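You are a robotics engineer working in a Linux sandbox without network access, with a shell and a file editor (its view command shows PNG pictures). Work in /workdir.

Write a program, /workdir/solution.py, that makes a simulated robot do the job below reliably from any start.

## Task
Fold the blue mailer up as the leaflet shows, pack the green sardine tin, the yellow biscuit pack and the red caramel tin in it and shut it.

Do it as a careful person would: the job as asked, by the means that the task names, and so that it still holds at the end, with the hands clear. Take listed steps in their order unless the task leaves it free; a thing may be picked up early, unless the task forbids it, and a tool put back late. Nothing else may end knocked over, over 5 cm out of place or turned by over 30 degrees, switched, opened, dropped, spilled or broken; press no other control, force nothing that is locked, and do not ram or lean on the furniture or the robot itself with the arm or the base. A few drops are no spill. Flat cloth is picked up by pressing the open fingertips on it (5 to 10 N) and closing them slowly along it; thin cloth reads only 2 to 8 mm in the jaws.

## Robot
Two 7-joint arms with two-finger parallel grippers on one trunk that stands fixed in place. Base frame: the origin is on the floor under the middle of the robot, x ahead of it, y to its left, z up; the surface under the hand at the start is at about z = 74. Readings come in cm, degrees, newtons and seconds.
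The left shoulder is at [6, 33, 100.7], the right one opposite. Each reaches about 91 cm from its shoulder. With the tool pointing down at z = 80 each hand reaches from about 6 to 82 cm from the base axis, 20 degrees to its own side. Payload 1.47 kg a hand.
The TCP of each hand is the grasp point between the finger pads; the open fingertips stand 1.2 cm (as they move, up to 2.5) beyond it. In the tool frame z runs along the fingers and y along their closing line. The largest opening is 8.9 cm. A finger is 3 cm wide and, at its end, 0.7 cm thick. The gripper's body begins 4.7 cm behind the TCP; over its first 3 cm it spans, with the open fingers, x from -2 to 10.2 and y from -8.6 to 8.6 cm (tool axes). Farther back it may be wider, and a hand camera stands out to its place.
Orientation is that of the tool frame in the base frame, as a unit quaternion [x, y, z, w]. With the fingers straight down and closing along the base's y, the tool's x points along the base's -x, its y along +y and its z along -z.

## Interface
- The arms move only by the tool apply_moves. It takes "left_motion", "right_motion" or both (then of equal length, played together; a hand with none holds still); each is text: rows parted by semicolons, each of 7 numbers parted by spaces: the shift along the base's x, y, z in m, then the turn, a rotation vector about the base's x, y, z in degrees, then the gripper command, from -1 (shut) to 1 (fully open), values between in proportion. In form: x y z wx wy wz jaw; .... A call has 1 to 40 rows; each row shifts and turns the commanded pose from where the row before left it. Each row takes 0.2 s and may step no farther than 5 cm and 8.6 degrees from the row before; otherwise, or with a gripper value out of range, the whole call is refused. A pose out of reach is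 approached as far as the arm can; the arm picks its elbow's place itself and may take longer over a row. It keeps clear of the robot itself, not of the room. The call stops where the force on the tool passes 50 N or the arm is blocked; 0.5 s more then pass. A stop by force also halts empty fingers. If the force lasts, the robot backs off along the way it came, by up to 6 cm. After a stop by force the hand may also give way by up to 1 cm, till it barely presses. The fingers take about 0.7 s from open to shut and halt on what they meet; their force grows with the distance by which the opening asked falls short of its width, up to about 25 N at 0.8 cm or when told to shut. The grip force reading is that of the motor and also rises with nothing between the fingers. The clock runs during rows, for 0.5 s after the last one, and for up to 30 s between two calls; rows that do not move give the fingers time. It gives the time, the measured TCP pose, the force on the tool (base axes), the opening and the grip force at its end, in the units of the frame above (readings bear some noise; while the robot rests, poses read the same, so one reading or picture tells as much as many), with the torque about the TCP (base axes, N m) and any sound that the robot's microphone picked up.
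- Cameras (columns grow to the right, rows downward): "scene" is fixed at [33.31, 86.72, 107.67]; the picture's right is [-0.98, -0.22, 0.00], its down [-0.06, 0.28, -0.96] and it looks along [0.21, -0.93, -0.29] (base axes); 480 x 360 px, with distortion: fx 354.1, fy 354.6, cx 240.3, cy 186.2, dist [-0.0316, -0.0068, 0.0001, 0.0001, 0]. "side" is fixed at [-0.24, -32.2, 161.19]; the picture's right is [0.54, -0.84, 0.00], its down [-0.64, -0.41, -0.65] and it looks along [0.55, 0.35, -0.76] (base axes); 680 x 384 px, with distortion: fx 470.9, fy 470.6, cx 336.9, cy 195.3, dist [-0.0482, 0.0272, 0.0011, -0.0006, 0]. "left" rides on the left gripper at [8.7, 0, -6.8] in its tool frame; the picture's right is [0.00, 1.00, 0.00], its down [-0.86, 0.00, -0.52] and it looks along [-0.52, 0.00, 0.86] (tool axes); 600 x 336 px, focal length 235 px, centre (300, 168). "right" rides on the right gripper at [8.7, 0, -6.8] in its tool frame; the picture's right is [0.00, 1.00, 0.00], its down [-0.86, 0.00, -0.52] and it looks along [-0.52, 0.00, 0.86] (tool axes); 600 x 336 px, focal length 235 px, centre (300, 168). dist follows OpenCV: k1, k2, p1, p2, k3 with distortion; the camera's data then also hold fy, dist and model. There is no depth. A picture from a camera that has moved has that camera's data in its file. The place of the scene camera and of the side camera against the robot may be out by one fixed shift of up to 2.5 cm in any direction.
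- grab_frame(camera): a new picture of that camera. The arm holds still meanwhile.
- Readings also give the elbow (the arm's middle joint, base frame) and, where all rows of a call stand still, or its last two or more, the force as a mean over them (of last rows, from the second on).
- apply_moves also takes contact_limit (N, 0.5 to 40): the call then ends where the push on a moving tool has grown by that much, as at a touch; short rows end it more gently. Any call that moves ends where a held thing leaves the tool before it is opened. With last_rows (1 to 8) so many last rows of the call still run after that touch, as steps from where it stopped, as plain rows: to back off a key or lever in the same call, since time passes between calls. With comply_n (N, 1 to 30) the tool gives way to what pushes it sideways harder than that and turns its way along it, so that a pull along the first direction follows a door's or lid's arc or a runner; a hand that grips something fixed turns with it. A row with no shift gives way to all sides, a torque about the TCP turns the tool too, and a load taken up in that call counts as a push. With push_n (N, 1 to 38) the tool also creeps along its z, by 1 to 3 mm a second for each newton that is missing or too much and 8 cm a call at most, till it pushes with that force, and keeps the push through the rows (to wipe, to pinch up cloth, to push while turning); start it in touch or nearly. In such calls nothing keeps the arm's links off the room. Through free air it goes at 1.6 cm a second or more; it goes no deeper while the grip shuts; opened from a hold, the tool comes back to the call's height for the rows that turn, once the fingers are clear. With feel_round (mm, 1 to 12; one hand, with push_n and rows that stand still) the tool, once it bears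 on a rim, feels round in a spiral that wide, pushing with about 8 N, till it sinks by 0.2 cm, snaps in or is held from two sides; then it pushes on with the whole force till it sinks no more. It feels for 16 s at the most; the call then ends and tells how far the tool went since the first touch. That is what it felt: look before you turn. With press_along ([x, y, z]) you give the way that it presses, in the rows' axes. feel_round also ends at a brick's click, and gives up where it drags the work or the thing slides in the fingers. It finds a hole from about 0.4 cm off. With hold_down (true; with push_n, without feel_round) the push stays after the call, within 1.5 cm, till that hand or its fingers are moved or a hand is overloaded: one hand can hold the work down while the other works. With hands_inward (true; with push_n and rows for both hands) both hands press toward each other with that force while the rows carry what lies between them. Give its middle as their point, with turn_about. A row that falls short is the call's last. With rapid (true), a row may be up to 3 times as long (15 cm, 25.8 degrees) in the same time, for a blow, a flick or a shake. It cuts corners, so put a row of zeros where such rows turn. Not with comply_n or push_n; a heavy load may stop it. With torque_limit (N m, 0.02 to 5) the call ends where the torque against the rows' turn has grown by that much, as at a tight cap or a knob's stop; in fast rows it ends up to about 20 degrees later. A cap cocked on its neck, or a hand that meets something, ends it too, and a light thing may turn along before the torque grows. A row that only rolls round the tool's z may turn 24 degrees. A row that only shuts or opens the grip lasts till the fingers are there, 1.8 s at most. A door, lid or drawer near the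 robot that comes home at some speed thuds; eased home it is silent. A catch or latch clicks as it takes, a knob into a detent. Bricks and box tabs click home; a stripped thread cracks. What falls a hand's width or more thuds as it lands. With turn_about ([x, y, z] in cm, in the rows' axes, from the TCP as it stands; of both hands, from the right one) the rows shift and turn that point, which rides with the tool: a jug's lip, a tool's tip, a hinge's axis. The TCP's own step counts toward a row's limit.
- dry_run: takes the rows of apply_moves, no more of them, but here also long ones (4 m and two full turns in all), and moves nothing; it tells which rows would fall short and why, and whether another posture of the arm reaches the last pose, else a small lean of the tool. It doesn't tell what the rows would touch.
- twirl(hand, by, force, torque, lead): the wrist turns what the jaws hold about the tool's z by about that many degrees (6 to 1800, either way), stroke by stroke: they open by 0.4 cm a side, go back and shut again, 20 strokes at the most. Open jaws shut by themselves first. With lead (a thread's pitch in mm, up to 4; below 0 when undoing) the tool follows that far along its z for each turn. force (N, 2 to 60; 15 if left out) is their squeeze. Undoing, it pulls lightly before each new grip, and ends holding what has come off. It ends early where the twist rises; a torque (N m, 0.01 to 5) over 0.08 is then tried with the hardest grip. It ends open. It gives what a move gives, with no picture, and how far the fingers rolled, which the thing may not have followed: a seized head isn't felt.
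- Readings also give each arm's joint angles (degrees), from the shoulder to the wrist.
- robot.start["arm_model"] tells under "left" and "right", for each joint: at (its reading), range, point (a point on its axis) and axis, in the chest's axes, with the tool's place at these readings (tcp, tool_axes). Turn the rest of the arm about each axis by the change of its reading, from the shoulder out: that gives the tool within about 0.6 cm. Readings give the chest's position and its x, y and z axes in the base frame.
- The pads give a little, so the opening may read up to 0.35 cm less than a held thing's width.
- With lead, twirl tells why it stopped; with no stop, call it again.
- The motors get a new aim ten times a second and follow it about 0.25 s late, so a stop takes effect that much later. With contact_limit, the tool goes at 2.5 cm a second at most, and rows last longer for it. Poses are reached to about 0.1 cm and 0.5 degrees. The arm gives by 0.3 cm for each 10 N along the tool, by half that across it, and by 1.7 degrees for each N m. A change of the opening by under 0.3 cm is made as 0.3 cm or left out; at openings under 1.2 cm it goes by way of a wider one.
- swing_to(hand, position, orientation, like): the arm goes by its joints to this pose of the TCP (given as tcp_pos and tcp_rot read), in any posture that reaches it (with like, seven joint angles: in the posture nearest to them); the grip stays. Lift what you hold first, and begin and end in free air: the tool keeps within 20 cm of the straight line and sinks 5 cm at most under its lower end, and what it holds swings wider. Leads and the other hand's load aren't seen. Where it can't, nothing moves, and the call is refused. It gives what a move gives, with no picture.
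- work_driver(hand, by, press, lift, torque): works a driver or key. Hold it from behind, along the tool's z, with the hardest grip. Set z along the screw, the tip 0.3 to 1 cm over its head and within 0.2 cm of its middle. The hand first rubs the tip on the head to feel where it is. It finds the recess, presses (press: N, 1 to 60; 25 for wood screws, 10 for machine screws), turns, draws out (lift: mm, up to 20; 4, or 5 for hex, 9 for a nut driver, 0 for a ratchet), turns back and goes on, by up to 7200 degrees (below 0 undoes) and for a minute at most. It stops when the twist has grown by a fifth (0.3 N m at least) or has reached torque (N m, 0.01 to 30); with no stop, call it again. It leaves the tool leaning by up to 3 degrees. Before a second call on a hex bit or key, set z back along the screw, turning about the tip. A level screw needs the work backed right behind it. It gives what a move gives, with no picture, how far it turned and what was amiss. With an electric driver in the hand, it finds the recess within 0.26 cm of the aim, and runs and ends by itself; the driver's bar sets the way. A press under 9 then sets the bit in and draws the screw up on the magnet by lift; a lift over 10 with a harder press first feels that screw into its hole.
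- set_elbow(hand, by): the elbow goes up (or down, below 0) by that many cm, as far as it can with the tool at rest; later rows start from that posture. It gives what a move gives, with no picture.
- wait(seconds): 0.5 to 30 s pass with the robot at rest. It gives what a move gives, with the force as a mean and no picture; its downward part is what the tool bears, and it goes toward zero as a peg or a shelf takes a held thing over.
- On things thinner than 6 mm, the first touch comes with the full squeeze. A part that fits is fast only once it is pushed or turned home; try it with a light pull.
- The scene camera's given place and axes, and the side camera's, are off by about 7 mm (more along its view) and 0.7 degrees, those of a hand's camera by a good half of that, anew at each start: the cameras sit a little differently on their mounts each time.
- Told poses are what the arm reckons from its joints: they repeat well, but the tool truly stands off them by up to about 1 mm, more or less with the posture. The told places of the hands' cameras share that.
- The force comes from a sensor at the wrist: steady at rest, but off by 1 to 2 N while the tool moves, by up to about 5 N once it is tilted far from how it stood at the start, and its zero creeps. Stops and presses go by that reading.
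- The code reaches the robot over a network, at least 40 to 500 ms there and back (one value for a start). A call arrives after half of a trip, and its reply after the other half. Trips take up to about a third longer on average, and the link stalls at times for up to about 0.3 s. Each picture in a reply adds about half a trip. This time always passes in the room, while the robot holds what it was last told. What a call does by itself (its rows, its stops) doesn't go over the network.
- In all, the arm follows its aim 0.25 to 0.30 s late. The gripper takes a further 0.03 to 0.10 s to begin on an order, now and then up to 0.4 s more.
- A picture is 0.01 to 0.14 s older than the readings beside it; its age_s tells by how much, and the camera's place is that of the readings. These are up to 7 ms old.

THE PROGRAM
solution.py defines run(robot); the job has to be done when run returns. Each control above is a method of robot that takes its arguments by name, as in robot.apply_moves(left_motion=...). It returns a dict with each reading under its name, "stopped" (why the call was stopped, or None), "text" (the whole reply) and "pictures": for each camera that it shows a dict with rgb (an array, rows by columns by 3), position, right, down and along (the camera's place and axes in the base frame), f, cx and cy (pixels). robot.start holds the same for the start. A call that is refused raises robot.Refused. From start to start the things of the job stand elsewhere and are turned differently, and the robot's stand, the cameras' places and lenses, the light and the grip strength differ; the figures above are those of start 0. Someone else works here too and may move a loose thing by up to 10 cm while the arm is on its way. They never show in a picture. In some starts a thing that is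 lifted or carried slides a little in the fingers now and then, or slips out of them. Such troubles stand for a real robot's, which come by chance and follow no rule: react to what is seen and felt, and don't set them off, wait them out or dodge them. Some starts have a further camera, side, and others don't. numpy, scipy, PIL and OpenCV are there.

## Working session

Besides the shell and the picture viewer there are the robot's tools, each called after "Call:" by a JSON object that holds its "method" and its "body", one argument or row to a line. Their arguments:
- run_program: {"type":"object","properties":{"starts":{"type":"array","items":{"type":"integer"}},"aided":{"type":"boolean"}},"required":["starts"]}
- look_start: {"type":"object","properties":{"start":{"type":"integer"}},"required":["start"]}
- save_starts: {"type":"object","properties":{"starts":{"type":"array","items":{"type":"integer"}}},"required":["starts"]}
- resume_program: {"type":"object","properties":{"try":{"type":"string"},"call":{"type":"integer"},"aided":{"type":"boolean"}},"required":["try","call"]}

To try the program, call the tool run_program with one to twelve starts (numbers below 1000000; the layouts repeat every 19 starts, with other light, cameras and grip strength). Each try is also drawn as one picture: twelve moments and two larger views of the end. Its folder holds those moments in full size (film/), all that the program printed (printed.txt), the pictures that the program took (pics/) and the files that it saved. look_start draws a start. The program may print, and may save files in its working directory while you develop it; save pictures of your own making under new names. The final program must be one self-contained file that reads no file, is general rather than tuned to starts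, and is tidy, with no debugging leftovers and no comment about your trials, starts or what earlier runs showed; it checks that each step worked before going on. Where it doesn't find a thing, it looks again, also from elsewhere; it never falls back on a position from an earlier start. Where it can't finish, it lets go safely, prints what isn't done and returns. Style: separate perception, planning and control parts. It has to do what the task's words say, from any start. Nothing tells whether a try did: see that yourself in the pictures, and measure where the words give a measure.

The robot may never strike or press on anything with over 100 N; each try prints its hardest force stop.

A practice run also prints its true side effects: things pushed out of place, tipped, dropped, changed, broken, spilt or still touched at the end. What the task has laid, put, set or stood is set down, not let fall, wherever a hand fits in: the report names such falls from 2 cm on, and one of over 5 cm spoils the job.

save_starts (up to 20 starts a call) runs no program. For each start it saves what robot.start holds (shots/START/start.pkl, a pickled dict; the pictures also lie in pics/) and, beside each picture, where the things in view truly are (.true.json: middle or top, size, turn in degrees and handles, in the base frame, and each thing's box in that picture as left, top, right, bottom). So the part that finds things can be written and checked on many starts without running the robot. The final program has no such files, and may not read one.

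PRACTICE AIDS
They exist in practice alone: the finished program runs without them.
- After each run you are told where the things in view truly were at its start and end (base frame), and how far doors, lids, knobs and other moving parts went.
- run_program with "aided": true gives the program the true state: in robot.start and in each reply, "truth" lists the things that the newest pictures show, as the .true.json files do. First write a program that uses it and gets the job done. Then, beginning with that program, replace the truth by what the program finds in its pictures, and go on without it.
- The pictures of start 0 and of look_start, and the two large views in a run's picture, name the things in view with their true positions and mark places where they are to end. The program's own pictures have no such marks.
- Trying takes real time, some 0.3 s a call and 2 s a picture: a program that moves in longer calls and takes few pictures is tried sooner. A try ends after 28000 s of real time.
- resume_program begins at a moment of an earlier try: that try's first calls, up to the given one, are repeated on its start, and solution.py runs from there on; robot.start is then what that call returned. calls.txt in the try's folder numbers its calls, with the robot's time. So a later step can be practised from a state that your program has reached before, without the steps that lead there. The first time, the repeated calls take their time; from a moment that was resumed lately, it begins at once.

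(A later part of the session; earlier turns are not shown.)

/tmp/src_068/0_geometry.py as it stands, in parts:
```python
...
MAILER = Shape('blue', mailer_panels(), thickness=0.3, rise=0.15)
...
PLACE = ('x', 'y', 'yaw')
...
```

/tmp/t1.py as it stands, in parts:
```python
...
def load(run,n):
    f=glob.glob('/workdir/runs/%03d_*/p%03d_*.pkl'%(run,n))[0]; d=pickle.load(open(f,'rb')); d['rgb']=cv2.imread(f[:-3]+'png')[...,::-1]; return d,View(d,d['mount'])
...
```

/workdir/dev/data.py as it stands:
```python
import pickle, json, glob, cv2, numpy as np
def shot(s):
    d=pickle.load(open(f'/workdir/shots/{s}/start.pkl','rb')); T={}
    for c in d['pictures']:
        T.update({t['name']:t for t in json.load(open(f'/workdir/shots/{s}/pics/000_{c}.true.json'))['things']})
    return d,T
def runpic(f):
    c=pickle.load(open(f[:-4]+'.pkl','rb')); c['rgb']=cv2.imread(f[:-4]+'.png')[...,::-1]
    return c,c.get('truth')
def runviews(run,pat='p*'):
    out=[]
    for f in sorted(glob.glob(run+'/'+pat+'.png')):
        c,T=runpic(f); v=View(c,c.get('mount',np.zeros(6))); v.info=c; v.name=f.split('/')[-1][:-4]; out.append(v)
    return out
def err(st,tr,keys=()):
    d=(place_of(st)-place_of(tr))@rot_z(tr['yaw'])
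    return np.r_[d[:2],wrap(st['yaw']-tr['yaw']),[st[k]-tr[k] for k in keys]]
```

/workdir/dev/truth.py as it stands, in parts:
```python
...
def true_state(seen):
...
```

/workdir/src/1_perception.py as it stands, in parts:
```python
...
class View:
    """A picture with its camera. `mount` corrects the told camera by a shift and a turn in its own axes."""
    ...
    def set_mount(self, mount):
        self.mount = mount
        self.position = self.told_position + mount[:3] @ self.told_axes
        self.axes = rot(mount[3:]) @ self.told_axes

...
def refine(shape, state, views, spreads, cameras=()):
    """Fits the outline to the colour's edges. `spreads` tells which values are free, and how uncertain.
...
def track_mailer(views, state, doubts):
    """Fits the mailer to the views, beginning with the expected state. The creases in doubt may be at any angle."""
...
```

```bash
cd /workdir && sed -n 301,620p src/5_job.py; cat dev/harness.py; cat B; cat S; cat V
```

```text
        self.rig.mailer.update({f'{hand.side} {end} ear': 90 for end in ('front', 'back')})
        hand.move(round_wall(max(1.5, tips_of(hand.pose)[2]), 4), hold=1)

    def lock_right_side(self):
        """The left hand holds the mailer by the back ear meanwhile, which sets the back wall upright."""
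        left, right = self.left, self.right
        if self.is_locked('right'):
            return
        self.hold(right, LOCK_STAGE)
        back = self.angle('back')
        left.enter([ear_press(back, 7), ear_press(back, 1.2)])
        left.touch(2.5)
        left.move(*(ear_press(angle, -0.25) for angle in np.linspace(back, 90, 7)), step=0.4)
        left.bear(15)
        right.let_go()
        self.look(right, {'back': 87, 'front': 86})
        self.lock_side(right)
        right.leave()
        left.leave()

    def lock_left_side(self):
        if not self.is_locked('left'):
            self.hold(self.right, LOCK_STAGE, wall_hold())
            self.lock_side(self.left)
            self.left.leave()

    # ---- Packing ----

    def place_for_packing(self):
        self.hold(self.right, PACK_STAGE)
        self.left.park()
        self.right.let_go()
        self.look(self.right)

    def approach(self, good):
        """Brings the open jaws just over a loose good. Gives the camera's azimuth, or None if the good has moved."""
        hand, goods = self.right, self.site.goods
        camera = grasp_camera(good, self.site, self.rig.mailer)
        hover = grasp(good, goods[good], camera, 11, 3)
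        hand.swing(hover, grasp(good, goods[good], camera, 0, 3), *map(hand.frame.to_base, way_in(0, 0)))
        hand.follow([hover])
        for low in (False, True, True, True):
            expected = goods.pop(good)
            state = find_good(good, self.rig.view('right'), self.levels(), expected)
            if state is None:
                break
            goods[good], moved = state, np.linalg.norm((place_of(state) - place_of(expected))[:2])
            turned = 0 if good.rounding == good.width / 2 else wrap(state['yaw'] - camera, 180)
            if moved > 3 or abs(turned) > 20:
                break
            camera += turned
            hand.follow([grasp(good, state, camera, 3.3, 2)])
            if low and moved < 0.6 and abs(turned) < 4:
                return camera
        return None

    def pick(self, good):
        """Takes a loose good up and brings it beside the box. Tells whether the jaws hold it."""
        hand, camera = self.right, self.approach(good)
        if camera is None or not hand.touch(4.8):
            return False
        state = self.site.goods.pop(good)
        touched = tips_of(hand.base_pose)[2] - state['z']
        if touched > BOARD_HEIGHT + 0.3:
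            return False
        height = np.clip(GRIP_HEIGHT, touched + 0.15, touched + GRIP_HEIGHT)
        hand.follow([grasp(good, state, camera, height, slack) for slack in (2, 0.6, -0.5)], hold=3)
        self.carried = good
        hand.rise(5, step=1.5)
        if hand.holds(good):
            hand.move(way_in(good.width - 0.5, 0)[0], step=2.5)
        return hand.holds(good)

    def held_offset(self, good, view):
        """How far behind the fingertips the view shows the middle of the held good."""
        hand = self.right
        x, y, z = tips_of(hand.base_pose)
        expected = dict(x=x, y=y, z=z - GRIP_HEIGHT, yaw=azimuth_of(hand.base_pose.rotation[:, 0]))
        state = find_good(good, view, (z - GRIP_HEIGHT, z - GRIP_HEIGHT - 0.6), expected) or expected
        return np.clip((place_of(state) - place_of(expected)) @ hand.frame.axes[:, 1], -3, 3)

    def set_down(self, good):
        """Carries the held good into the box and lets go of it there, unless it slips out on the way."""
        hand, width = self.right, good.width - 0.5
        x, y = landing(good, self.packed.values())
        self.accept([self.rig.view('right')], {})
        hand.move(*way_in(width, x), step=2.5)
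        for _ in range(2):
            hand.rise(10.5)
            view = self.rig.view('right')
            self.accept([view], {})
            if not hand.holds(good):
                return
            middle = y - self.held_offset(good, view)
            hand.move(over_box(x, middle, 10.5, width))
            if not hand.move(over_box(x, middle, 3.8, width), step=2, contact_limit=4):
                hand.touch(3.4)
            if tips_of(hand.pose)[2] < FLOOR_HEIGHT + GRIP_HEIGHT + 0.9:
                break
        hand.shift(0.1 * UP, good.width + 0.6, hold=3)

    def note_if_packed(self, good, state):
        inside = relative(state, self.rig.mailer)
        if TRAY.distance(place_of(inside)) < 0:
            self.packed[good] = footprint(good, inside)
            self.site.goods.pop(good, None)

    def look_inside(self, *awaited):
        """Finds the packed goods and the awaited ones in the box, from over its middle. The fingers end shut."""
        hand = self.right
        hand.rise(5)
        hand.move(over_box(0, 1, tips_of(hand.aim)[2]), over_box(0, 1, 6), step=2)
        view = self.rig.view('right')
        self.accept([view], {})
        for good in (*self.packed, *awaited):
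            state = find_good(good, view, [self.rig.mailer['z'] + FLOOR_HEIGHT])
            if state:
                self.note_if_packed(good, state)

    def push_aside(self, good):
        """Pushes a packed good towards its wall to make room for the next."""
        hand, side = self.right, np.sign(ASIDE[good])
        for _ in range(3):
            if side * (ASIDE[good] - self.packed[good].x) < 0.4:
                break
            above, beside, end = side_push(self.packed[good], ASIDE[good])
            hand.move(above)
            if not hand.move(beside, step=0.5, contact_limit=2.5):
                hand.move(end, step=0.4, contact_limit=4)
                hand.shift(-0.5 * side * X)
            self.look_inside()

    def draw_in(self):
        """Draws the goods by their tops out of the way of the wings and the tuck flap."""
        hand = self.right
        for _ in range(8):
            block = max(self.packed.values(), key=lambda block: np.linalg.norm(overhang(block)))
            shift = overhang(block)
            if np.linalg.norm(shift) < 0.1:
                break
            hand.move(top_spot(block))
            hand.touch(2.5)
            end = hand.frame.to_base(shifted(hand.aim, shift + 0.4 * unit(shift)))
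            hand.push_along([hand.base_aim] * 2 + [end], 4, step=0.4)
            self.look_inside()

    def pack(self, good):
        hand, loose = self.right, self.site.goods
        for _ in attempts(f'pack the {good.name}', 8):
            hand.rise()
            if good not in loose and good not in self.packed:
                loose.update(self.search_goods([good]))
                self.note_if_packed(good, loose[good])
            if good in self.packed:
                break
            if not self.site.allows(PACK_STAGE, self.rig.mailer, self.rig.mailer):
                self.place_for_packing()
            if self.pick(good):
                self.set_down(good)
                self.look_inside(good)
                if good in self.packed and good in ASIDE:
                    self.push_aside(good)
                if len(self.packed) == len(GOODS):
                    self.draw_in()
                hand.leave()
            else:
                hand.grip(good.width + 2)
            self.carried = None

    def pack_sardine_tin(self):
        self.pack(SARDINES)

    def pack_biscuit_pack(self):
        self.pack(BISCUITS)

    def pack_caramel_tin(self):
        self.pack(CARAMELS)

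    # ---- The lid ----

    def fold_wing(self, hand, firmness):
        self.hold(self.other(hand), LID_STAGE)
        entry, arc, out = wing_fold(182 + 3 * firmness)
        hand.enter(entry, arc)
        hand.move(*arc, step=1.2)
        self.rig.wait(2 + 6 * firmness)
        hand.move(*out, step=1.5)
        hand.move(at_gate(hand.aim))
        self.rig.mailer[f'{hand.side} wing'] = 93

    def fold_tuck_flap(self, hand, firmness):
        self.hold(self.other(hand), LID_STAGE)
        entry, arc, out = tuck_fold(116 + 5 * firmness)
        hand.enter(entry, arc)
        hand.move(arc[0], hold=1)
        hand.move(*arc[1:])
        hand.move(*out)
        hand.move(at_gate(hand.aim))
        self.rig.mailer['tuck'] = 59

    def fold_lid_flaps(self):
        """The wings have to rest square to the lid or a little beyond, or they catch on the side walls."""
        left, right = self.left, self.right
        folds = (('tuck', 45, self.fold_tuck_flap, right), ('right wing', 88, self.fold_wing, right),
                 ('left wing', 88, self.fold_wing, left))
        for attempt in range(3):
            for flap, least, fold, hand in folds:
                if self.angle(flap) < least:
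                    fold(hand, attempt)
            for hand in (left, right):
                if hand.wall_grip:
                    hand.let_go()
            flaps = {flap: self.angle(flap) for flap, *_ in folds}
            right.enter([lid_lookout()])
            seen = self.accept([self.rig.view('right')], flaps)
            right.leave()
            if not seen:
                self.look(right, flaps)
            if all(self.angle(flap) >= least for flap, least, *_ in folds):
                break

    def swing_lid(self, hand):
        """Swings the lid down with the tuck flap steered in. Tells whether it came right down."""
        entry, swing, home = lid_shut(min(60, self.angle('lid')))
        hand.enter(entry, swing + home)
        if not hand.move(*swing, step=1, contact_limit=14):
            hand.move(*home[:2], step=1)
            hand.move(*home[2:], step=0.5, contact_limit=14)
        came_down = tips_of(hand.pose)[2] < LID_CREASE[2] + 0.7
        hand.rise(24, step=2)
        hand.leave()
        return came_down

    def shut_lid(self):
        """The right hand pins the box by a side wall meanwhile, since bending the tuck flap would push it away."""
        left, right = self.left, self.right
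        for attempt in attempts('shut the lid', 4):
            beside, on_wall = wall_press(27 + 3 * attempt)
            right.enter([beside, on_wall])
            right.pin(15)
            self.look(left, {'lid': self.angle('lid')})
            pressed_home = right.is_at(on_wall, 1) and self.swing_lid(left)
            right.move(beside)
            right.leave()
            self.rig.mailer['tuck'] = 90 if pressed_home else 62
            self.look(right, {'lid': 90 if pressed_home else 40})
            if pressed_home and self.angle('lid') > 82:
                break
        left.park()
        right.park()

    # ---- The whole ----

    def steps(self):
        return [self.survey, self.fold_front_wall, self.fold_back_wall, self.prepare_right_side, self.prepare_left_side,
                self.lock_right_side, self.lock_left_side, self.place_for_packing, self.pack_sardine_tin,
                self.pack_biscuit_pack, self.pack_caramel_tin, self.fold_lid_flaps, self.shut_lid]

    def clear_hands(self):
        """Sets down what is carried, lets go of the mailer and takes both hands away from it."""
        if 'x' not in self.rig.mailer:
            return
        with suppress(Trouble):
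            if self.carried and self.right.holds(self.carried):
                self.right.touch(12)
        self.carried = None
        for hand in sorted((self.left, self.right), key=lambda hand: bool(hand.wall_grip)):
            for _ in range(2):
                with suppress(Trouble):
                    hand.back_off()
                    break

    def take_stock(self):
        """Finds after a setback where the mailer stands, and how far the creases that are still free are folded."""
        if not self.site:
            return
        views = [self.rig.view(camera) for camera in ('left', 'right')]
        if not self.accept(views, {}):
            self.search_mailer(views + [self.rig.view('scene')], sweep=60)
        for hand in (self.left, self.right):
            creases = ['lid'] if self.is_locked('right') else ['front', 'back']
            creases += [] if self.is_locked(hand.side) else [f'{hand.side} outer wall', f'{hand.side} inner wall']
            self.look(hand, {crease: self.angle(crease) for crease in creases})


def run(robot):
    job = Job(robot)
    to_do = job.steps()
    for setbacks in range(4):
        try:
            if setbacks:
                job.take_stock()
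            while to_do:
                to_do[0]()
                del to_do[0]
            print('The mailer is folded, packed and shut.')
            return
        except Trouble as trouble:
            print(f'Setback: {trouble}.')
            job.clear_hands()
    print('Not done:', ', '.join(step.__name__.replace('_', ' ') for step in to_do))

# ---- development harness ----
import pickle, time, traceback, sys
LOG = open('log.txt', 'w')
D = dict(n=0, seen={}, T={}, t0=time.time(), last={})
def log(*a): print(*a, file=LOG); LOG.flush()
def fm(v, n=1): return '(' + ','.join(('%.*f' % (n, x)).replace('0.', '.') if abs(x) < 1 else '%.*f' % (n, x) for x in v) + ')'
def note(r):
    D['seen'] = {t['name']: t for t in r.get('truth', [])}; D['T'].update(D['seen'])
def changes():
    st = true_state(D['seen']); out = []
    for k, v in SHORT.items():
        if k in st and abs(st[k] - D['last'].get(k, 0)) > 1.6: out.append('%s=%.0f' % (v, st[k])); D['last'][k] = st[k]
    m = D['seen'].get('blue mailer')
    if m:
        b = vec(*m['centre'], m['yaw'] / 4, m['tilt'] / 4)
        if abs(b - D.get('box', 0)).max() > .26: D['box'] = b; out.append('box%s y%.0f t%.0f' % (fm(m['centre']), m['yaw'], m['tilt']))
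    for g in GOODS:
        t = D['seen'].get(g.name)
        if t and 'rig' in D and 'x' in D['rig'].mailer:
            b = vec(*t['centre'], t['tilt'] / 8)
            if abs(b - D.get(g.name, b * 0)).max() > .3:
                if g.name in D:
                    f = Frame(D['rig'].mailer, 'right'); out.append('%s%s y%.0f t%.0f' % (g.name.split()[1][:3], fm((b[:3] - f.origin) @ f.axes), (t['yaw'] - D['rig'].mailer['yaw']) % 180, t['tilt']))
                D[g.name] = b
    return ' '.join(out)
def caller():
    f = sys._getframe(2)
    while f and not isinstance(f.f_locals.get('self'), Job): f = f.f_back
    return '%s:%d' % (f.f_code.co_name, f.f_lineno) if f else ''
_call = Rig.call
def call(self, control, **a):
    D['rig'] = self
    r = _call(self, control, **a)
    D['n'] += 1; note(r)
    side = a.get('hand') or next((s for s in SIDES if s + '_motion' in a), None)
    t = ''
    for s, h in self.hands.items() if 'x' in self.mailer else ():
        if s == side:
            t = ' %s:%s f%s' % (s[0], fm(tips_of(h.pose)), fm(h.force, 0)) + (' q%s' % np.round(h.reading('joint angles')).astype(int).tolist() if control == 'swing_to' else ' w%.2f' % h.pose.width if h.pose.width < 8.8 else '') + t
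        elif np.linalg.norm(h.force) > 3.5: t += ' %s:f%s' % (s[0], fm(h.force, 0))
    extra = [l.replace('the force on the tool changed by as much as was asked', 'TOUCH').split('; the commanded')[0].replace('out of reach, approached as far as the arm can', 'REACH') for l in r['text'].split('\n') if l and not any(l.startswith(k) for k in ('clock', 'left_', 'right_', 'chest', 'left joints', 'right joints', 'truth', 'stops so far'))]
    log('#%d %s%s | %s %s' % (D['n'], caller(), t.replace(', ', ','), changes(), '!! ' + ' / '.join(extra) if extra else ''))
    return r
Rig.call = call
def view(self, camera):
    r = self.robot.grab_frame(camera=camera); D['n'] += 1; note(r)
    c = r['pictures'][camera]; mount = self.hands[camera].mount if camera in self.hands else np.zeros(6)
    cv2.imwrite('p%03d_%s.png' % (D['n'], camera), c['rgb'][..., ::-1])
    pickle.dump(dict({k: v for k, v in c.items() if k != 'rgb'}, truth=dict(D['T']), fresh=list(D['seen']), mount=mount, mailer=dict(self.mailer), by=caller(), hands={s: tuple(h.base_pose) for s, h in self.hands.items()}), open('p%03d_%s.pkl' % (D['n'], camera), 'wb'))
    ch = changes()
    if ch: log('#%d pic | %s' % (D['n'], ch))
    return View(c, mount)
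Rig.view = view
_track = track_mailer
def track_mailer(views, state, doubts):
    t0 = time.process_time(); fit = _track(views, state, doubts); tr = true_state(D['seen']); t = ''
    pickle.dump((state, doubts, len(views), fit.state), open('t%03d.pkl' % D['n'], 'wb'))
    if 'x' in tr:
        d = (place_of(fit.state) - place_of(tr)) @ rot_z(tr['yaw'])
        t = 'err%s %.1f ' % (fm(d[:2], 2), wrap(fit.state['yaw'] - tr['yaw'])) + ' '.join('%s %.0f/%.0f' % (SHORT[k], fit.state[k], tr[k]) for k in SHORT if k in tr and (k in doubts or abs(fit.state[k] - tr[k]) > 5))
    log('   fit#%d %s share %.2f n%d %s (%.1fs)' % (D['n'], caller(), fit.share, fit.support, t, time.process_time() - t0))
    return fit
_find = find_good
def find_good(good, view, height, expected=None):
    st = _find(good, view, height, expected); t = D['seen'].get(good.name)
    if st or t: log('   good#%d %s %s' % (D['n'], good.name.split()[1][:3], 'MISS' if not st else 'untrue' if not t else 'err%s %.0f' % (fm((place_of(st) + UP - t['centre']) @ rot_z(D['rig'].mailer['yaw']), 2), 0 if good is CARAMELS else wrap(st['yaw'] - t['yaw'], 180))))
    return st
class Resumed:
    def __init__(s, robot, start): s.__dict__.update(robot=robot, start={**start, **robot.start})
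    def __getattr__(s, k): return getattr(s.robot, k)
def checkpoint(job, name):
    rig = job.rig
    if __import__('os').path.exists('ck_%s.pkl' % name): name += '_again'
    data = {k: v for k, v in vars(job).items() if not isinstance(v, (Rig, Hand, Site)) and k not in ('packed', 'carried')}
    site = job.site and (job.site.near, job.site.far, tuple(job.site.board), {g.name: v for g, v in job.site.goods.items()})
    pickle.dump(dict(job=plain(data), packed={g.name: tuple(b) for g, b in job.packed.items()}, site=site, mailer=rig.mailer, hands={s: (h.mount, tuple(h.base_aim), h.wall_grip and tuple(h.wall_grip)) for s, h in rig.hands.items()}, start={k: rig.robot.start[k] for k in ('arm_model', 'chest position')}, n=D['n']), open('ck_%s.pkl' % name, 'wb'))
    log('==== %s at #%d t=%.0f real=%.0f' % (name, D['n'], rig.readings['clock'], time.time() - D['t0']))
def plain(data): return {k: ('T', type(v).__name__, tuple(v)) if hasattr(v, '_fields') else v for k, v in data.items()}
_refine = refine
def refine(shape, state, views, spreads, calibrate=False):
    fit = _refine(shape, state, views, spreads, calibrate)
    if calibrate:
        tr = true_state(D['T']); log('   cal share %.2f n%d mount %s %s' % (fit.share, fit.support, fm(fit.mount, 2), fm(place_of(fit.state) - place_of(tr), 2) if 'x' in tr else ''))
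    return fit
_station = Site.station
def station(self, stage, mailer, lenience=0):
    t0 = time.process_time(); s = _station(self, stage, mailer, lenience)
    if s is not mailer: log('   station', fm([mailer[k] for k in PLACE]), '->', s and fm([s[k] for k in PLACE]), '%.1fs' % (time.process_time() - t0))
    return s
Site.station = station
class Enough(Exception): pass
_run, _init, _steps, _clear = run, Job.__init__, Job.steps, Job.clear_hands
def init(job, robot):
    ck = pickle.load(open(RESUME[0] + '/ck_%s.pkl' % RESUME[1], 'rb')) if RESUME else None
    _init(job, Resumed(robot, ck['start']) if ck else robot); D['job'] = job
    if ck:
        job.rig.mailer = ck['mailer']; D['n'] = ck['n']
        if ck['site']:
            job.site = S = Site.__new__(Site); S.models = {s: h.model for s, h in job.rig.hands.items()}; S.near, S.far = ck['site'][:2]; S.board = Block(*ck['site'][2]); job.packed = {g: Block(*ck['packed'][g.name]) for g in GOODS if g.name in ck.get('packed', ())}; S.goods = {g: ck['site'][3][g.name] for g in GOODS if g.name in ck['site'][3]}
        for s, h in job.rig.hands.items(): c = ck['hands'][s]; h.mount, h.base_aim, h.wall_grip = c[0], Pose(*c[1]), Pose(*c[2]) if len(c) > 2 and c[2] else None
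def steps(job):
    def wrapped(step):
        def go():
            checkpoint(job, step.__name__)
            if step.__name__ == UNTIL: raise Enough()
            step()
        go.__name__ = step.__name__
        return go
    S = _steps(job); names = [s.__name__ for s in S]
    return [wrapped(s) for s in S[names.index(RESUME[1]) if RESUME else 0:]]
def clear_hands(job):
    log('TROUBLE', sys.exc_info()[1])
    for c in ('scene', 'left', 'right'): job.rig.view(c)
    _clear(job)
Job.__init__, Job.steps, Job.clear_hands = init, steps, clear_hands
def run(robot):
    note(robot.start)
    try: _run(robot); checkpoint(D['job'], 'end')
    except Enough: pass
    except Exception: log(traceback.format_exc()[-1500:]); print(traceback.format_exc()[-500:])
#!/bin/bash
# B [until] [run step] : development build
cd /workdir
R=None; [ -n "$2" ] && R="('$(ls -d /workdir/runs/$2)', '$3')"
{ cat src/*.py dev/truth.py dev/harness.py; [ -f dev/extra.py ] && cat dev/extra.py; echo "UNTIL = '$1'"; echo "RESUME = $R"; } > solution.py
python3 -c "import ast;ast.parse(open('/workdir/solution.py').read())"
[ -n "$2" ] && { ls -d runs/$2; grep "==== $3" runs/$2/log.txt; }
true
#!/bin/bash
# S run : one-paragraph summary of each start of a run
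for r in /workdir/runs/$1_*; do echo "$(basename $r): $(grep -E '^====' $r/log.txt | sed -E 's/==== ([a-z]+)_?([a-z]*)[a-z_]* at #([0-9]+) t=([0-9]+).*/\1\2:\3/' | sed 's/prepare/p/; s/fold/f/; s/lock/l/; s/place/pl/; s/pack/k/' | tr '\n' ' ') $(grep '==== end' $r/log.txt | grep -o 't=.*')"; grep -B1 -E "TROUBLE|Error" $r/log.txt | cut -c1-170 | grep -v '^--' | head -${2:-4}; done
#!/bin/bash
# V run from to [width]: log lines between two call numbers
f=/workdir/runs/$1/log.txt
awk -v a=$2 -v b=$3 '{ if (match($0,/#[0-9]+/)) n=substr($0,RSTART+1,RLENGTH-1)+0; if (n>=a && n<=b) print }' $f | sed -E 's/  */ /g; s/stopped in row ([0-9]+) \((right|left) hand\): /r\1 /; s/the held thing left the tool/LEFT/; s/accept:[0-9]* share //; s/^(#[0-9]+) ([a-z_]{1,6})[a-z_]*:([0-9]+)/\1 \2/; s/ \| *$//; s/-0,/0,/g; s/-0\)/0)/g' | cut -c1-${4:-150}
```

```bash
cd /workdir && cat dev/env.py; echo ------; cat /tmp/t8.py; echo ------; cat dev/errs.py; echo -----; python3 dev/errs.py 068; echo; cat /tmp/td.py
```

```text
import sys, glob, time
sys.path.insert(0,'/workdir/dev')
for _f in sorted(glob.glob('/workdir/src/*.py'))+['/workdir/dev/truth.py','/workdir/dev/data.py']:
    exec(compile(open(_f).read(),_f,'exec'))
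np.set_printoptions(precision=2,suppress=True,linewidth=200)
------
exec(open('/workdir/dev/env.py').read())
import os
EDGES=pickle.load(open('/workdir/dev/edges.pkl','rb'))
for run in sys.argv[1:]:
    run = '/workdir/runs/' + run
    vs = [v for v in runviews(run, 'p0[01]*') if v.info['by'].startswith(('calibrate', 'survey'))]
    L, R = [[v for v in vs if v.name.endswith(c)] for c in ('left', 'right')]
    ck = pickle.load(open(run + '/ck_fold_front_wall.pkl', 'rb'))
    fit = refine(MAILER, ck['mailer'], L + R, dict(x=2, y=2, yaw=5), [L, R])
    M = dict(left=L[0].mount, right=R[0].mount)
    E = {'left': [], 'right': []}
    for f in sorted(glob.glob(run + '/t[0-9]*.pkl'))[:22]:
        n = int(os.path.basename(f)[1:-4]); state, doubts, nv, out = pickle.load(open(f,'rb'))
        p = glob.glob(f'{run}/p{n:03d}_*.pkl')
        if not p or nv > 1: continue
        d = pickle.load(open(p[0],'rb')); tr = true_state({k: d['truth'][k] for k in d['fresh']}); cam = p[0].split('_')[-1][:-4]
        if 'x' in tr and d['by'].startswith('look:') and cam in E:
            f2 = track_mailer([View(runpic(p[0])[0], M[cam])], state, doubts)
            if abs(err(out, tr)[2]) > 1.5: print('   outlier now', err(f2.state, tr), f2.share)
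            else: E[cam].append(np.r_[err(out, tr)[:2], err(f2.state, tr)[:2]])
    e = EDGES[int(run.split('start')[1]) % 19]
    print(os.path.basename(run), len(L), len(R), '%.2f' % fit.share, ' '.join('%s %s' % (c[0], np.mean(e,0)) for c, e in E.items() if e), 'far', round(ck['site'][1],1), find_bare_depth(L + R, fit.state, ck['site'][1]).round(1), flush=True)
------
exec(open('/workdir/dev/env.py').read())
import os
for run in sorted(glob.glob('/workdir/runs/%s_*' % sys.argv[1])):
    E = {'left': [], 'right': []}
    for f in sorted(glob.glob(run + '/t[0-9]*.pkl')):
        n = int(os.path.basename(f)[1:-4]); state, doubts, nv, out = pickle.load(open(f,'rb'))
        p = glob.glob(f'{run}/p{n:03d}_*.pkl')
        if not p: continue
        d = pickle.load(open(p[0],'rb')); tr = true_state({k: d['truth'][k] for k in d['fresh']})
        cam = p[0].split('_')[-1][:-4]
        if 'x' in tr and d['by'].startswith('look:') and cam in E: E[cam].append(err(out, tr))
    print(os.path.basename(run), ' '.join('%s mean%s max%s' % (c[0], np.mean(e,0), abs(np.array(e)).max(0)) for c, e in E.items() if e))
-----
068_start1 l mean[-0.13  0.11  0.13] max[0.19 0.29 0.45] r mean[-0.03  0.02  0.09] max[0.2  0.12 0.39]
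068_start10 l mean[-0.06 -0.05  0.18] max[0.13 0.77 2.29] r mean[ 0.   -0.1   0.01] max[0.2  0.22 0.47]
068_start11 l mean[-0.   -0.03 -0.07] max[0.04 0.13 0.37] r mean[0.02 0.12 0.  ] max[0.08 0.24 0.45]
068_start12 l mean[0.03 0.08 0.04] max[0.1  0.2  0.27] r mean[-0.09 -0.01  0.11] max[0.13 0.1  0.31]
068_start13 l mean[ 0.01  0.01 -0.06] max[0.09 0.13 0.44] r mean[-0.05  0.08  0.03] max[0.11 0.2  0.23]
068_start14 l mean[ 0.   -0.03  0.  ] max[0.05 0.14 0.33] r mean[ 0.09  0.   -0.33] max[0.19 0.11 0.58]
068_start15 l mean[0.01 0.04 0.18] max[0.06 0.78 2.36] r mean[ 0.15  0.06 -0.12] max[0.2  0.21 0.67]
068_start16 l mean[0.08 0.   0.04] max[0.11 0.05 0.22] r mean[ 0.38  0.04 -0.06] max[0.5  0.15 0.3 ]
068_start17 l mean[ 0.07 -0.01 -0.02] max[0.12 0.12 0.25] r mean[0.07 0.18 0.07] max[0.16 0.34 0.53]
068_start18 l mean[-0.06  0.13 -0.04] max[0.15 0.29 0.25] r mean[-0.1   0.05 -0.04] max[0.15 0.17 0.31]
068_start4 l mean[0.   0.12 0.11] max[0.09 0.81 2.13] r mean[-0.31  0.01  0.04] max[0.39 0.17 0.41]
068_start9 l mean[0.12 0.01 0.01] max[0.19 0.15 0.36] r mean[ 0.07  0.04 -0.08] max[0.12 0.18 0.45]

exec(open('/workdir/dev/env.py').read())
xs, ys = np.arange(15., 100, .25), np.arange(-55., 75, .25)
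tiles = []
for run in sys.argv[1:]:
    vs = [v for v in runviews('/workdir/runs/' + run, 'p0[01]*')]
    acc = []
    for v in vs:
        acc.append(np.dstack([table_map(v, np.ascontiguousarray(v.rgb[..., c]), xs, ys, 74.) for c in range(3)]))
    img = np.nan_to_num(np.nanmedian(acc, 0)); img = np.ascontiguousarray(np.uint8(255 * (img / 255) ** .7)[::-1, ::-1, ::-1])
    for x in range(20, 100, 10):
        r = int((xs[-1] - x) * 4); cv2.line(img, (0, r), (12, r), (0, 0, 255), 1); cv2.putText(img, str(x), (14, r + 4), 0, .35, (0, 0, 255))
    r = int((xs[-1] - 75) * 4); cv2.line(img, (0, r), (520, r), (0, 255, 0), 1)
    cv2.putText(img, run, (200, 335), 0, .5, (0, 0, 255)); tiles.append(img)
cv2.imwrite('/tmp/a.png', np.vstack([np.hstack(tiles[i:i + 3]) for i in range(0, len(tiles), 3)]))
```

```bash
cd /workdir && cat dev/data.py; cat > /tmp/t9.py <<'E'
exec(open('/workdir/dev/env.py').read())
import os
for run in sys.argv[1:]:
    run = '/workdir/runs/' + run
    vs = [v for v in runviews(run, 'p0[01]*') if v.info['by'].startswith(('calibrate', 'survey'))]
    L, R = [[v for v in vs if v.name.endswith(c)] for c in ('left', 'right')]
    ck = pickle.load(open(run + '/ck_fold_front_wall.pkl', 'rb'))
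    tr = true_state(R[-1].info['truth'])
    print(run[-10:], 'truth', {k: round(tr[k],2) for k in ('x','y','z','yaw')}, 'ck', {k: round(ck['mailer'][k],2) for k in ('x','y','z','yaw')})
    fit = refine(MAILER, ck['mailer'], L + R, dict(x=2, y=2, yaw=5), [L, R])
    print(' joint', err(fit.state, tr), fit.share, 'L', L[0].mount, 'R', R[0].mount)
    M = dict(left=L[0].mount, right=R[0].mount)
    fit = refine(MAILER, {**ck['mailer'], **{k: tr[k] for k in PLACE}}, L + R, dict(x=.001, y=.001, yaw=.001), [L, R])
    print(' true ', err(fit.state, tr), fit.share, 'L', L[0].mount, 'R', R[0].mount)
    T = dict(left=L[0].mount, right=R[0].mount)
    for v in L + R:
        c = v.name.split('_')[-1]; v.set_mount(M[c])
        f = refine(MAILER, fit.state, [v], dict(x=2, y=2, yaw=5)); print('   ', v.name, err(f.state, tr), f.support, round(f.share, 2))
    for f in sorted(glob.glob(run + '/t[0-9]*.pkl'))[:12]:
        n = int(os.path.basename(f)[1:-4]); state, doubts, nv, out = pickle.load(open(f,'rb'))
        p = glob.glob(f'{run}/p{n:03d}_*.pkl')
        if not p or nv > 1: continue
        d = pickle.load(open(p[0],'rb')); tr = true_state({k: d['truth'][k] for k in d['fresh']}); cam = p[0].split('_')[-1][:-4]
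        if 'x' in tr and cam == 'right':
            print('  ', n, d['by'], *[err(track_mailer([View(runpic(p[0])[0], m[cam])], state, doubts).state, tr) for m in (M, T)])
E
python3 /tmp/t9.py 068_start16 068_start4
```

```text
import pickle, json, glob, cv2, numpy as np
def shot(s):
    d=pickle.load(open(f'/workdir/shots/{s}/start.pkl','rb')); T={}
    for c in d['pictures']:
        T.update({t['name']:t for t in json.load(open(f'/workdir/shots/{s}/pics/000_{c}.true.json'))['things']})
    return d,T
def runpic(f):
    c=pickle.load(open(f[:-4]+'.pkl','rb')); c['rgb']=cv2.imread(f[:-4]+'.png')[...,::-1]
    return c,c.get('truth')
def runviews(run,pat='p*'):
    out=[]
    for f in sorted(glob.glob(run+'/'+pat+'.png')):
        c,T=runpic(f); v=View(c,c.get('mount',np.zeros(6))); v.info=c; v.name=f.split('/')[-1][:-4]; out.append(v)
    return out
def err(st,tr,keys=()):
    d=(place_of(st)-place_of(tr))@rot_z(tr['yaw'])
    return np.r_[d[:2],wrap(st['yaw']-tr['yaw']),[st[k]-tr[k] for k in keys]]
68_start16 truth {'x': np.float64(40.18), 'y': np.float64(12.4), 'z': 74.0, 'yaw': np.float64(-121.84)} ck {'x': 40.12, 'y': 12.05, 'z': 74.0, 'yaw': -121.91}
 joint [0.21 0.08 0.1 ] 0.8519076305220884 L [ 0.07 -0.02 -0.52  0.18 -0.06 -0.14] R [0.36 0.01 0.15 0.54 0.29 0.21]
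 true  [ 0.  0. -0.] 0.7555220883534136 L [ 0.1  -0.01 -0.55  0.11 -0.07 -0.09] R [0.37 0.14 0.08 0.48 0.31 0.28]
    p003_left [ 0.08  0.05 -0.02] 238 0.9
    p005_left [0.1  0.09 0.12] 196 0.85
    p007_left [0.12 0.02 0.06] 226 0.89
    p009_left [ 0.18 -0.01  0.14] 209 0.75
    p011_right [0.28 0.13 0.03] 219 0.92
    p013_right [0.26 0.12 0.08] 161 0.87
    p015_right [0.39 0.16 0.16] 238 0.89
    p017_right [0.27 0.07 0.02] 254 0.89
   47 look:1380 [ 0.42  0.   -0.12] [ 0.41  0.04 -0.02]
   62 glance:1388 [ 0.1  -0.25 -0.25] [ 0.05 -0.29 -0.22]
   70 look:1380 [ 0.44 -0.07  0.05] [ 0.43 -0.    0.13]
   126 look:1380 [0.42 0.01 0.36] [0.4  0.06 0.48]
   138 look:1380 [0.38 0.02 0.43] [0.36 0.07 0.52]
068_start4 truth {'x': np.float64(45.18), 'y': np.float64(1.84), 'z': 74.0, 'yaw': np.float64(-125.27)} ck {'x': 45.24, 'y': 2.09, 'z': 74.0, 'yaw': -125.12}
 joint [-0.12 -0.03  0.1 ] 0.826286296484972 L [-0.23  0.52  0.02 -0.11  0.03  0.26] R [-0.44  0.29  0.77  0.4  -0.17  0.24]
 true  [-0. -0.  0.] 0.7601832993890021 L [-0.27  0.52 -0.01 -0.1   0.06  0.11] R [-0.5   0.2   0.74  0.44 -0.28  0.1 ]
    p003_left [-0.03 -0.    0.11] 240 0.93
    p005_left [-0.06 -0.02  0.13] 191 0.83
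    p007_left [0.   0.06 0.14] 220 0.87
    p009_left [-0.15  0.06  0.2 ] 160 0.64
    p011_right [-0.22 -0.1   0.15] 208 0.9
    p013_right [-0.26 -0.07  0.05] 161 0.83
    p015_right [-0.26 -0.13 -0.  ] 241 0.92
    p017_right [-0.15 -0.    0.09] 242 0.86
   47 look:1380 [-0.31  0.04  0.07] [-0.31 -0.   -0.  ]
   62 glance:1388 [-0.38  0.05  0.08] [-0.16  0.03  0.12]
   70 look:1380 [-0.29  0.15  0.08] [-0.3   0.11 -0.03]
   126 look:1380 [-0.23  0.04 -0.27] [-0.22  0.02 -0.44]
   138 look:1380 [-0.21  0.03 -0.16] [-0.21  0.02 -0.34]
```

```bash
cd /workdir && python3 /tmp/td.py 068_start1 068_start10 068_start18 068_start16 068_start11 068_start13 && cat dev/plan.py && diff /tmp/src_068/1_perception.py src/1_perception.py
```

```text
exec(open('/workdir/dev/env.py').read())
EDGES=pickle.load(open('/workdir/dev/edges.pkl','rb'))
d,T=shot(0); M={s:ArmModel(d,s) for s in SIDES}
def setup(s):
    d,T=shot(s); st={**FLAT,**true_state(T)}
    goods={g:dict(x=T[g.name]['centre'][0],y=T[g.name]['centre'][1],z=75,yaw=T[g.name]['yaw']) for g in GOODS}
    return st,Site(M,st,goods,EDGES[s])
seq=[('F',FLAT_STAGE,{}),('R',RIGHT_STAGE,{'front':90,'back':73}),('L',LEFT_STAGE,{'right front ear':80,'right back ear':80,'right outer wall':27,'right inner wall':20}),
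 ('K',LOCK_STAGE,{'left front ear':80,'left back ear':80,'left outer wall':27,'left inner wall':20}),('P',PACK_STAGE,{'back':90,'left wing':90,**{f'{s} {k}':v for s in SIDES for k,v in (('outer wall',90),('wall top',79),('inner wall',101))}}),('S',LID_STAGE,{})]
for s in map(int,sys.argv[1:]):
    st,site=setup(s); out='%2d e%.0f (%.0f,%.0f,%.0f)'%(s,EDGES[s],st['x'],st['y'],st['yaw']); t0=time.time()
    for n,stage,ch in seq:
        st={**st,**ch}; to=site.station(stage,st)
        if to is None: out+=' %s:NONE'%n; continue
        out+=' %s:%s%.0f'%(n,'' if to is st else '(%.0f,%.0f,%.0f)'%(to['x'],to['y'],to['yaw']),site.margin(stage,to,-99)); st=to
    print(out,'%.0fs'%(time.time()-t0),flush=True)
12c12
< Fit = namedtuple('Fit', 'state mount support share')
---
> Fit = namedtuple('Fit', 'state support share')
188c188
< def refine(shape, state, views, spreads, calibrate=False):
---
> def refine(shape, state, views, spreads, cameras=()):
191c191
<     With `calibrate` the views' common camera mount is fitted as well.
---
>     `cameras` holds groups of the views, for each of which a common mount is fitted and set as well.
194,196c194,195
<     prior, spread = vec(*(state[key] for key in keys)), vec(*spreads.values())
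<     if calibrate:
<         prior, spread = np.r_[prior, np.zeros(6)], np.r_[spread, [0.4] * 3, [0.4] * 3]
---
>     prior = vec(*(state[key] for key in keys), *[0] * 6 * len(cameras))
>     spread = vec(*spreads.values(), *[0.4] * 6 * len(cameras))
199,200c198,200
<         for view in views if calibrate else ():
<             view.set_mount(values[-6:])
---
>         for group, mount in zip(cameras, values[len(keys):].reshape(-1, 6)):
>             for view in group:
>                 view.set_mount(mount)
219c219
<     return Fit(unpack(values), views[0].mount, support, support / max(1, sum(c.expected for c in contours)))
---
>     return Fit(unpack(values), support, support / max(1, sum(c.expected for c in contours)))
249,250d248
<         for crease in doubts * min(2, len(doubts)):
<             state = scan_crease(state, views, crease, np.arange(0, 104, 4))
255,258c253,263
<     fit = fitted(state)
<     if fit.share < 0.6:
<         fit = max(fit, fitted(climb(MAILER, state, views)[1]), key=lambda fit: fit.support)
<     return fit
---
>     def scanned(state):
>         for crease in doubts * min(2, len(doubts)):
>             state = scan_crease(state, views, crease, np.arange(0, 104, 4))
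>         return state
> 
>     fits = [fitted(scanned(state))]
>     if doubts and fits[0].share < 0.6:
>         fits.append(fitted(state))
>     if max(fit.share for fit in fits) < 0.6:
>         fits.append(fitted(scanned(climb(MAILER, state, views)[1])))
>     return max(fits, key=lambda fit: fit.support)
300a306,318
> 
> 
> def find_bare_depth(views, state, known):
>     """The x up to which the table is bare wood, from a known x on, across the stretch that the mailer works in."""
>     xs, ys = np.arange(known, known + 12, 0.5), np.arange(5.0, 55)
>     bare = np.zeros((len(xs), len(ys)), bool)
>     for view in views:
>         red, _, blue = cv2.split(view.rgb)
>         warmth = (red - blue) / (red + blue + 12)
>         around = table_map(view, warmth, np.arange(known - 40, known), ys, state['z'])
>         if (around > 0.05).sum() > 50:
>             bare |= table_map(view, warmth, xs, ys, state['z']) > 0.7 * np.median(around[around > 0.05])
>     return next((x for x, row in zip(xs, bare) if (~row).sum() > 2), xs[-1])/tmp/td.py:9: RuntimeWarning: All-NaN slice encountered
  img = np.nan_to_num(np.nanmedian(acc, 0)); img = np.ascontiguousarray(np.uint8(255 * (img / 255) ** .7)[::-1, ::-1, ::-1])
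```

View /tmp/a.png

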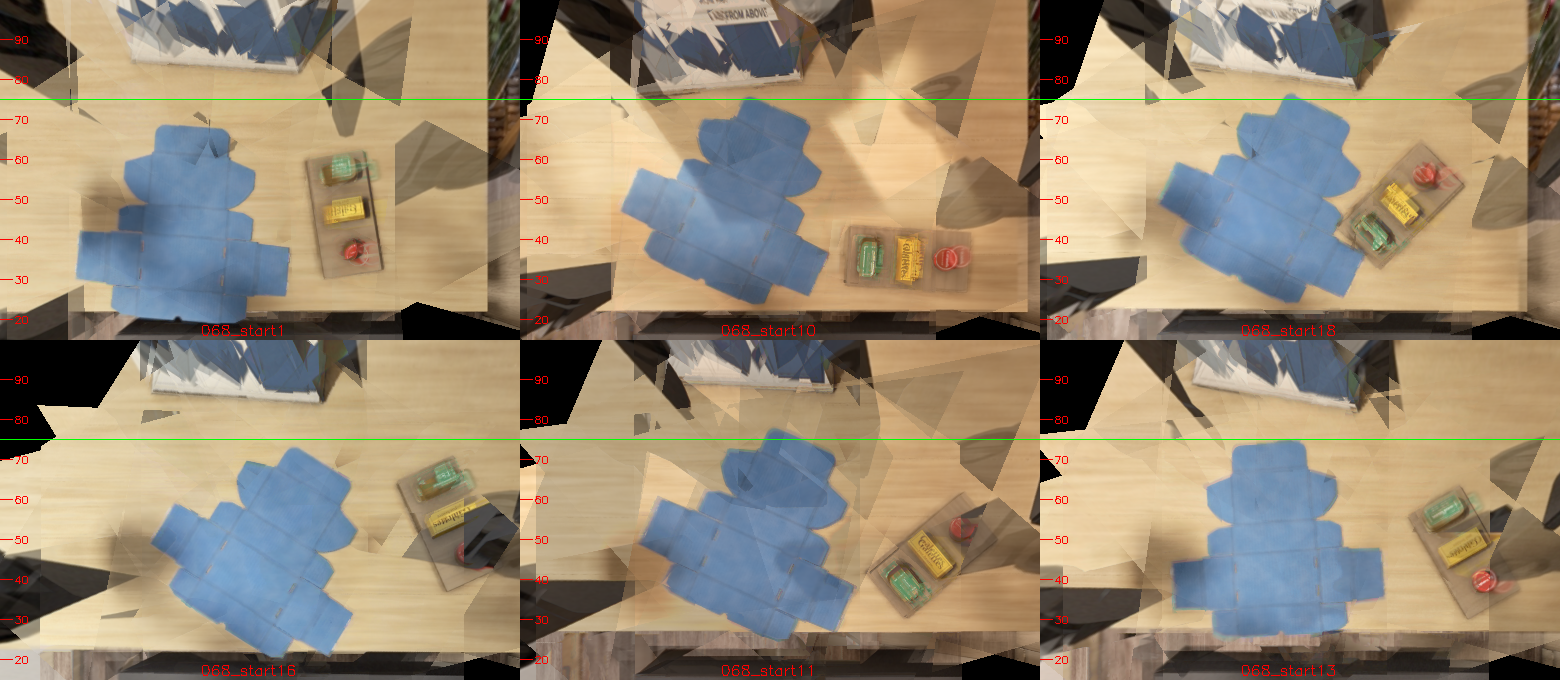

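```bash
cd /workdir && ./V 068_start1 18 90 170 | head -70; grep -h "station" runs/068_start*/log.txt | head -0; for r in runs/068_start*; do echo $r $(awk '/==== fold_back_wall/{exit} /box\(/{match($0,/box\([^)]*\) y-?[0-9]+/); s=substr($0,RSTART,RLENGTH)} END{print s}' $r/log.txt) $(awk '/==== fold_back_wall/{exit} /station/{print $4}' $r/log.txt | tr '\n' ' '); done
```

```text
#18 search r:(54.7,7.5,27.0) f(0,0,0) q[13,-32,0,137,0,75,-152]
 good#19 bis err(.10,-.13,.00) 0
 good#19 sar err(-.10,.13,.00) -1
 good#19 car err(-.07,.03,.00) 0
==== fold_front_wall at #19 t=51 real=61
#20 look l:(22.0,-8.0,26.0) f(0,0,0) q[-41,-38,0,142,0,76,119]
 fit#21 0.89 n249 err(-.12,.11) 0.2 (0.1s)
 station (34.2,29.3,-94.7) -> (39.0,34.0,-79.0) 2.0s
#22 make_w r:(41.5,7.3,26.0) f(0,0,0) q[28,-19,4,128,1,70,121]
#23 bring_ l:(14.6,.1,13.5) f(0,0,0) q[-18,-24,-2,154,-1,50,-114]
#24 bring_ l:(14.6,.0,1.6) f(0,0,0)
#25 bring_ l:(14.6,.0,.3) f(0,-1,2) | !! r7 TOUCH
#26 bring_ l:(19.2,.5,.2) f(-1,-2,11) | box(37.6,32.8,74.2) y-85 t0 
#27 bring_ l:(14.6,-.0,4.9) f(0,0,0) | !! r3 LEFT
#28 bring_ l:(14.7,.2,13.0) f(0,0,0)
#29 look l:(22.0,-8.0,26.0) f(0,0,0) q[-46,-36,0,142,0,74,131]
 fit#30 0.90 n253 err(-.18,.09) 0.2 (0.0s)
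 station (37.7,33.0,-85.1) -> (39.0,34.0,-79.0) 1.5s
#31 make_w r:(41.9,-3.2,26.0) f(0,0,0) q[35,-15,2,125,1,70,126]
#32 bring_ l:(14.6,-.0,13.5) f(0,0,0) q[-26,-19,0,150,0,49,-110]
#33 bring_ l:(14.6,.0,1.6) f(0,0,0)
#34 bring_ l:(14.6,.1,.3) f(0,0,2) | !! r7 TOUCH
#35 bring_ l:(15.5,.1,.2) f(0,-1,11) | box(37.9,33.1,74.1) y-84 t0 
#36 bring_ l:(14.6,-.0,12.8) f(0,1,0)
#37 look l:(22.0,-8.0,26.0) f(0,1,0) q[-46,-36,1,141,0,75,130]
 fit#38 0.90 n251 err(-.16,.07) 0.1 (0.1s)
#39 pin_bl l:(.7,3.0,14.5) f(0,0,0) q[-19,-10,-3,144,38,63,-39]
#40 pin_bl l:(-.0,3.0,1.5) f(0,0,0) w0.00
#41 pin_bl l:(-.0,3.1,.4) f(0,0,2) w0.00 | !! r6 TOUCH
#42 pin_bl l:(.0,3.0,.3) f(-4,1,30) w0.00
#43 pin_bl l:(.0,3.0,.3) f(0,6,29) w0.00
#44 look r:(22.0,-8.0,26.1) f(0,0,0) q[49,6,10,102,-1,72,-141] l:f(0,5,29)
 fit#45 0.78 n218 err(-.02,.01) 0.0 (0.1s)
#46 pry_up r:(26.0,-10.0,22.1) f(0,0,0) q[72,-3,-13,120,-4,62,145] l:f(0,5,29)
#47 pry_up r:(6.4,-10.4,12.3) f(0,0,0) l:f(0,5,29)
#48 pry_up r:(6.5,-10.4,1.1) f(0,0,-1) l:f(0,5,29)
#49 pry_up r:(6.5,-10.5,.2) f(0,0,0) l:f(0,5,29) | !! r5 TOUCH
#50 pry_up r:(6.5,-9.7,.2) f(5,-13,4) l:f(0,6,28)
#51 pry_up r:(6.5,-9.7,.6) f(3,-12,0) l:f(0,6,28) | F=3 
#52 pry_up r:(6.5,-9.6,1.2) f(2,-10,-1) l:f(0,5,29) | F=7 
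#53 pry_up r:(6.5,-9.5,1.6) f(2,-11,-1) l:f(0,5,29) | F=11 
#54 pry_up r:(6.5,-9.4,2.0) f(3,-12,-1) l:f(0,6,29) | F=14 
#55 pry_up r:(6.5,-9.3,2.5) f(4,-12,-1) l:f(0,6,28) | F=17 
#56 pry_up r:(6.5,-9.1,3.0) f(4,-12,0) l:f(0,5,28) | F=22 
#57 pry_up r:(6.5,-8.8,3.7) f(2,-11,1) l:f(0,6,29) | F=28 
#58 pry_up r:(6.5,-8.5,4.2) f(5,-12,3) l:f(0,6,28) | F=32 
#59 pry_up r:(6.5,-9.6,5.3) f(0,0,0) l:f(0,5,29) | F=10 
 fit#60 0.82 n61 err(-.09,-.00) -0.1 F 8/10 (0.1s)
#61 fold_f r:(6.5,-11.9,4.6) f(0,0,-1) w4.99 l:f(0,5,29) | !! right hand REACH: row 3 (row 3: the arm would meet the other arm; short by 1.2 cm and 5.0 degrees)
TROUBLE the right arm cannot reach
#65 clear_ l:(4.5,2.2,5.6) f(0,0,0) w0.00 | box(37.5,33.3,74.2) y-84 t0 
#66 clear_ l:(4.4,2.2,23.7) f(0,0,0) w0.00
#67 clear_ l:(4.4,2.2,23.6) f(0,0,0) w0.00
#68 clear_ r:(6.5,-14.0,12.4) f(0,0,-1) w4.99
#69 clear_ r:(6.5,-14.0,24.0) f(0,0,-1) w4.99
#70 clear_ r:(41.8,-4.1,24.9) f(0,0,0) q[35,-15,2,125,0,70,127]
 fit#72 0.73 n291 err(-.10,-.02) -0.1 (0.1s)
#73 look l:(22.0,-8.0,24.8) f(0,0,0) q[-46,-35,1,141,0,74,125]
 fit#74 0.78 n219 err(-.16,.08) 0.1 F 10/10 lo 0/0 li -0/-0 (0.6s)
#75 look r:(21.9,-8.0,25.0) f(0,0,0) q[50,6,10,102,-1,72,-140]
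 fit#76 0.90 n253 err(.00,.02) -0.1 F 10/10 ro 0/0 ri 0/0 (0.5s)
==== fold_front_wall_again at #76 t=189 real=245
#77 look l:(22.0,-7.9,24.8) f(0,0,0) q[-46,-35,1,141,0,74,125]
 fit#78 0.78 n217 err(-.19,.08) 0.1 (0.0s)
 station (37.6,33.5,-84.1) -> (39.0,34.0,-79.0) 1.4s
#79 make_w r:(41.8,-3.8,25.0) f(0,0,0) q[35,-14,2,124,0,70,127]
#80 bring_ l:(14.6,.0,12.2) f(0,0,0) q[-26,-20,0,151,0,49,-110]
#81 bring_ l:(14.6,.1,1.6) f(0,1,0)
#82 bring_ l:(14.6,.1,.3) f(0,0,2) | !! r7 TOUCH
#83 bring_ l:(15.0,.3,.3) f(2,-2,11)
runs/068_start1 box(38.6,33.8,74.1) y-81 (39.0,34.0,-79.0) (39.0,34.0,-79.0) (39.0,34.0,-79.0) (39.0,34.0,-79.0) (39.0,34.0,-79.0)
runs/068_start10 box(41.9,28.0,74.1) y-81 (41.0,28.0,-79.0) (41.0,28.0,-79.0)
runs/068_start11 box(44.3,27.2,74.1) y-85 (43.0,28.0,-79.0)
runs/068_start12 box(45.0,27.6,74.1) y-74 (43.0,28.0,-79.0)
runs/068_start13 box(42.4,26.6,74.2) y-83 (43.0,28.0,-79.0)
runs/068_start14 box(43.1,28.0,74.1) y-86 (43.0,28.0,-79.0)
runs/068_start15 box(41.2,27.8,74.1) y-77 (41.0,28.0,-79.0)
runs/068_start16 box(40.0,34.1,74.2) y-80 (39.0,34.0,-79.0) (39.0,34.0,-79.0)
runs/068_start17 box(45.9,28.5,74.1) y-81 (43.0,28.0,-79.0)
runs/068_start18 box(41.6,30.8,74.1) y-82 (41.0,31.0,-79.0) (41.0,31.0,-79.0)
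runs/068_start4 box(42.4,28.0,74.1) y-80 (41.0,28.0,-79.0) (41.0,28.0,-79.0)
runs/068_start9 box(44.0,26.8,74.2) y-85 (43.0,28.0,-79.0)
```

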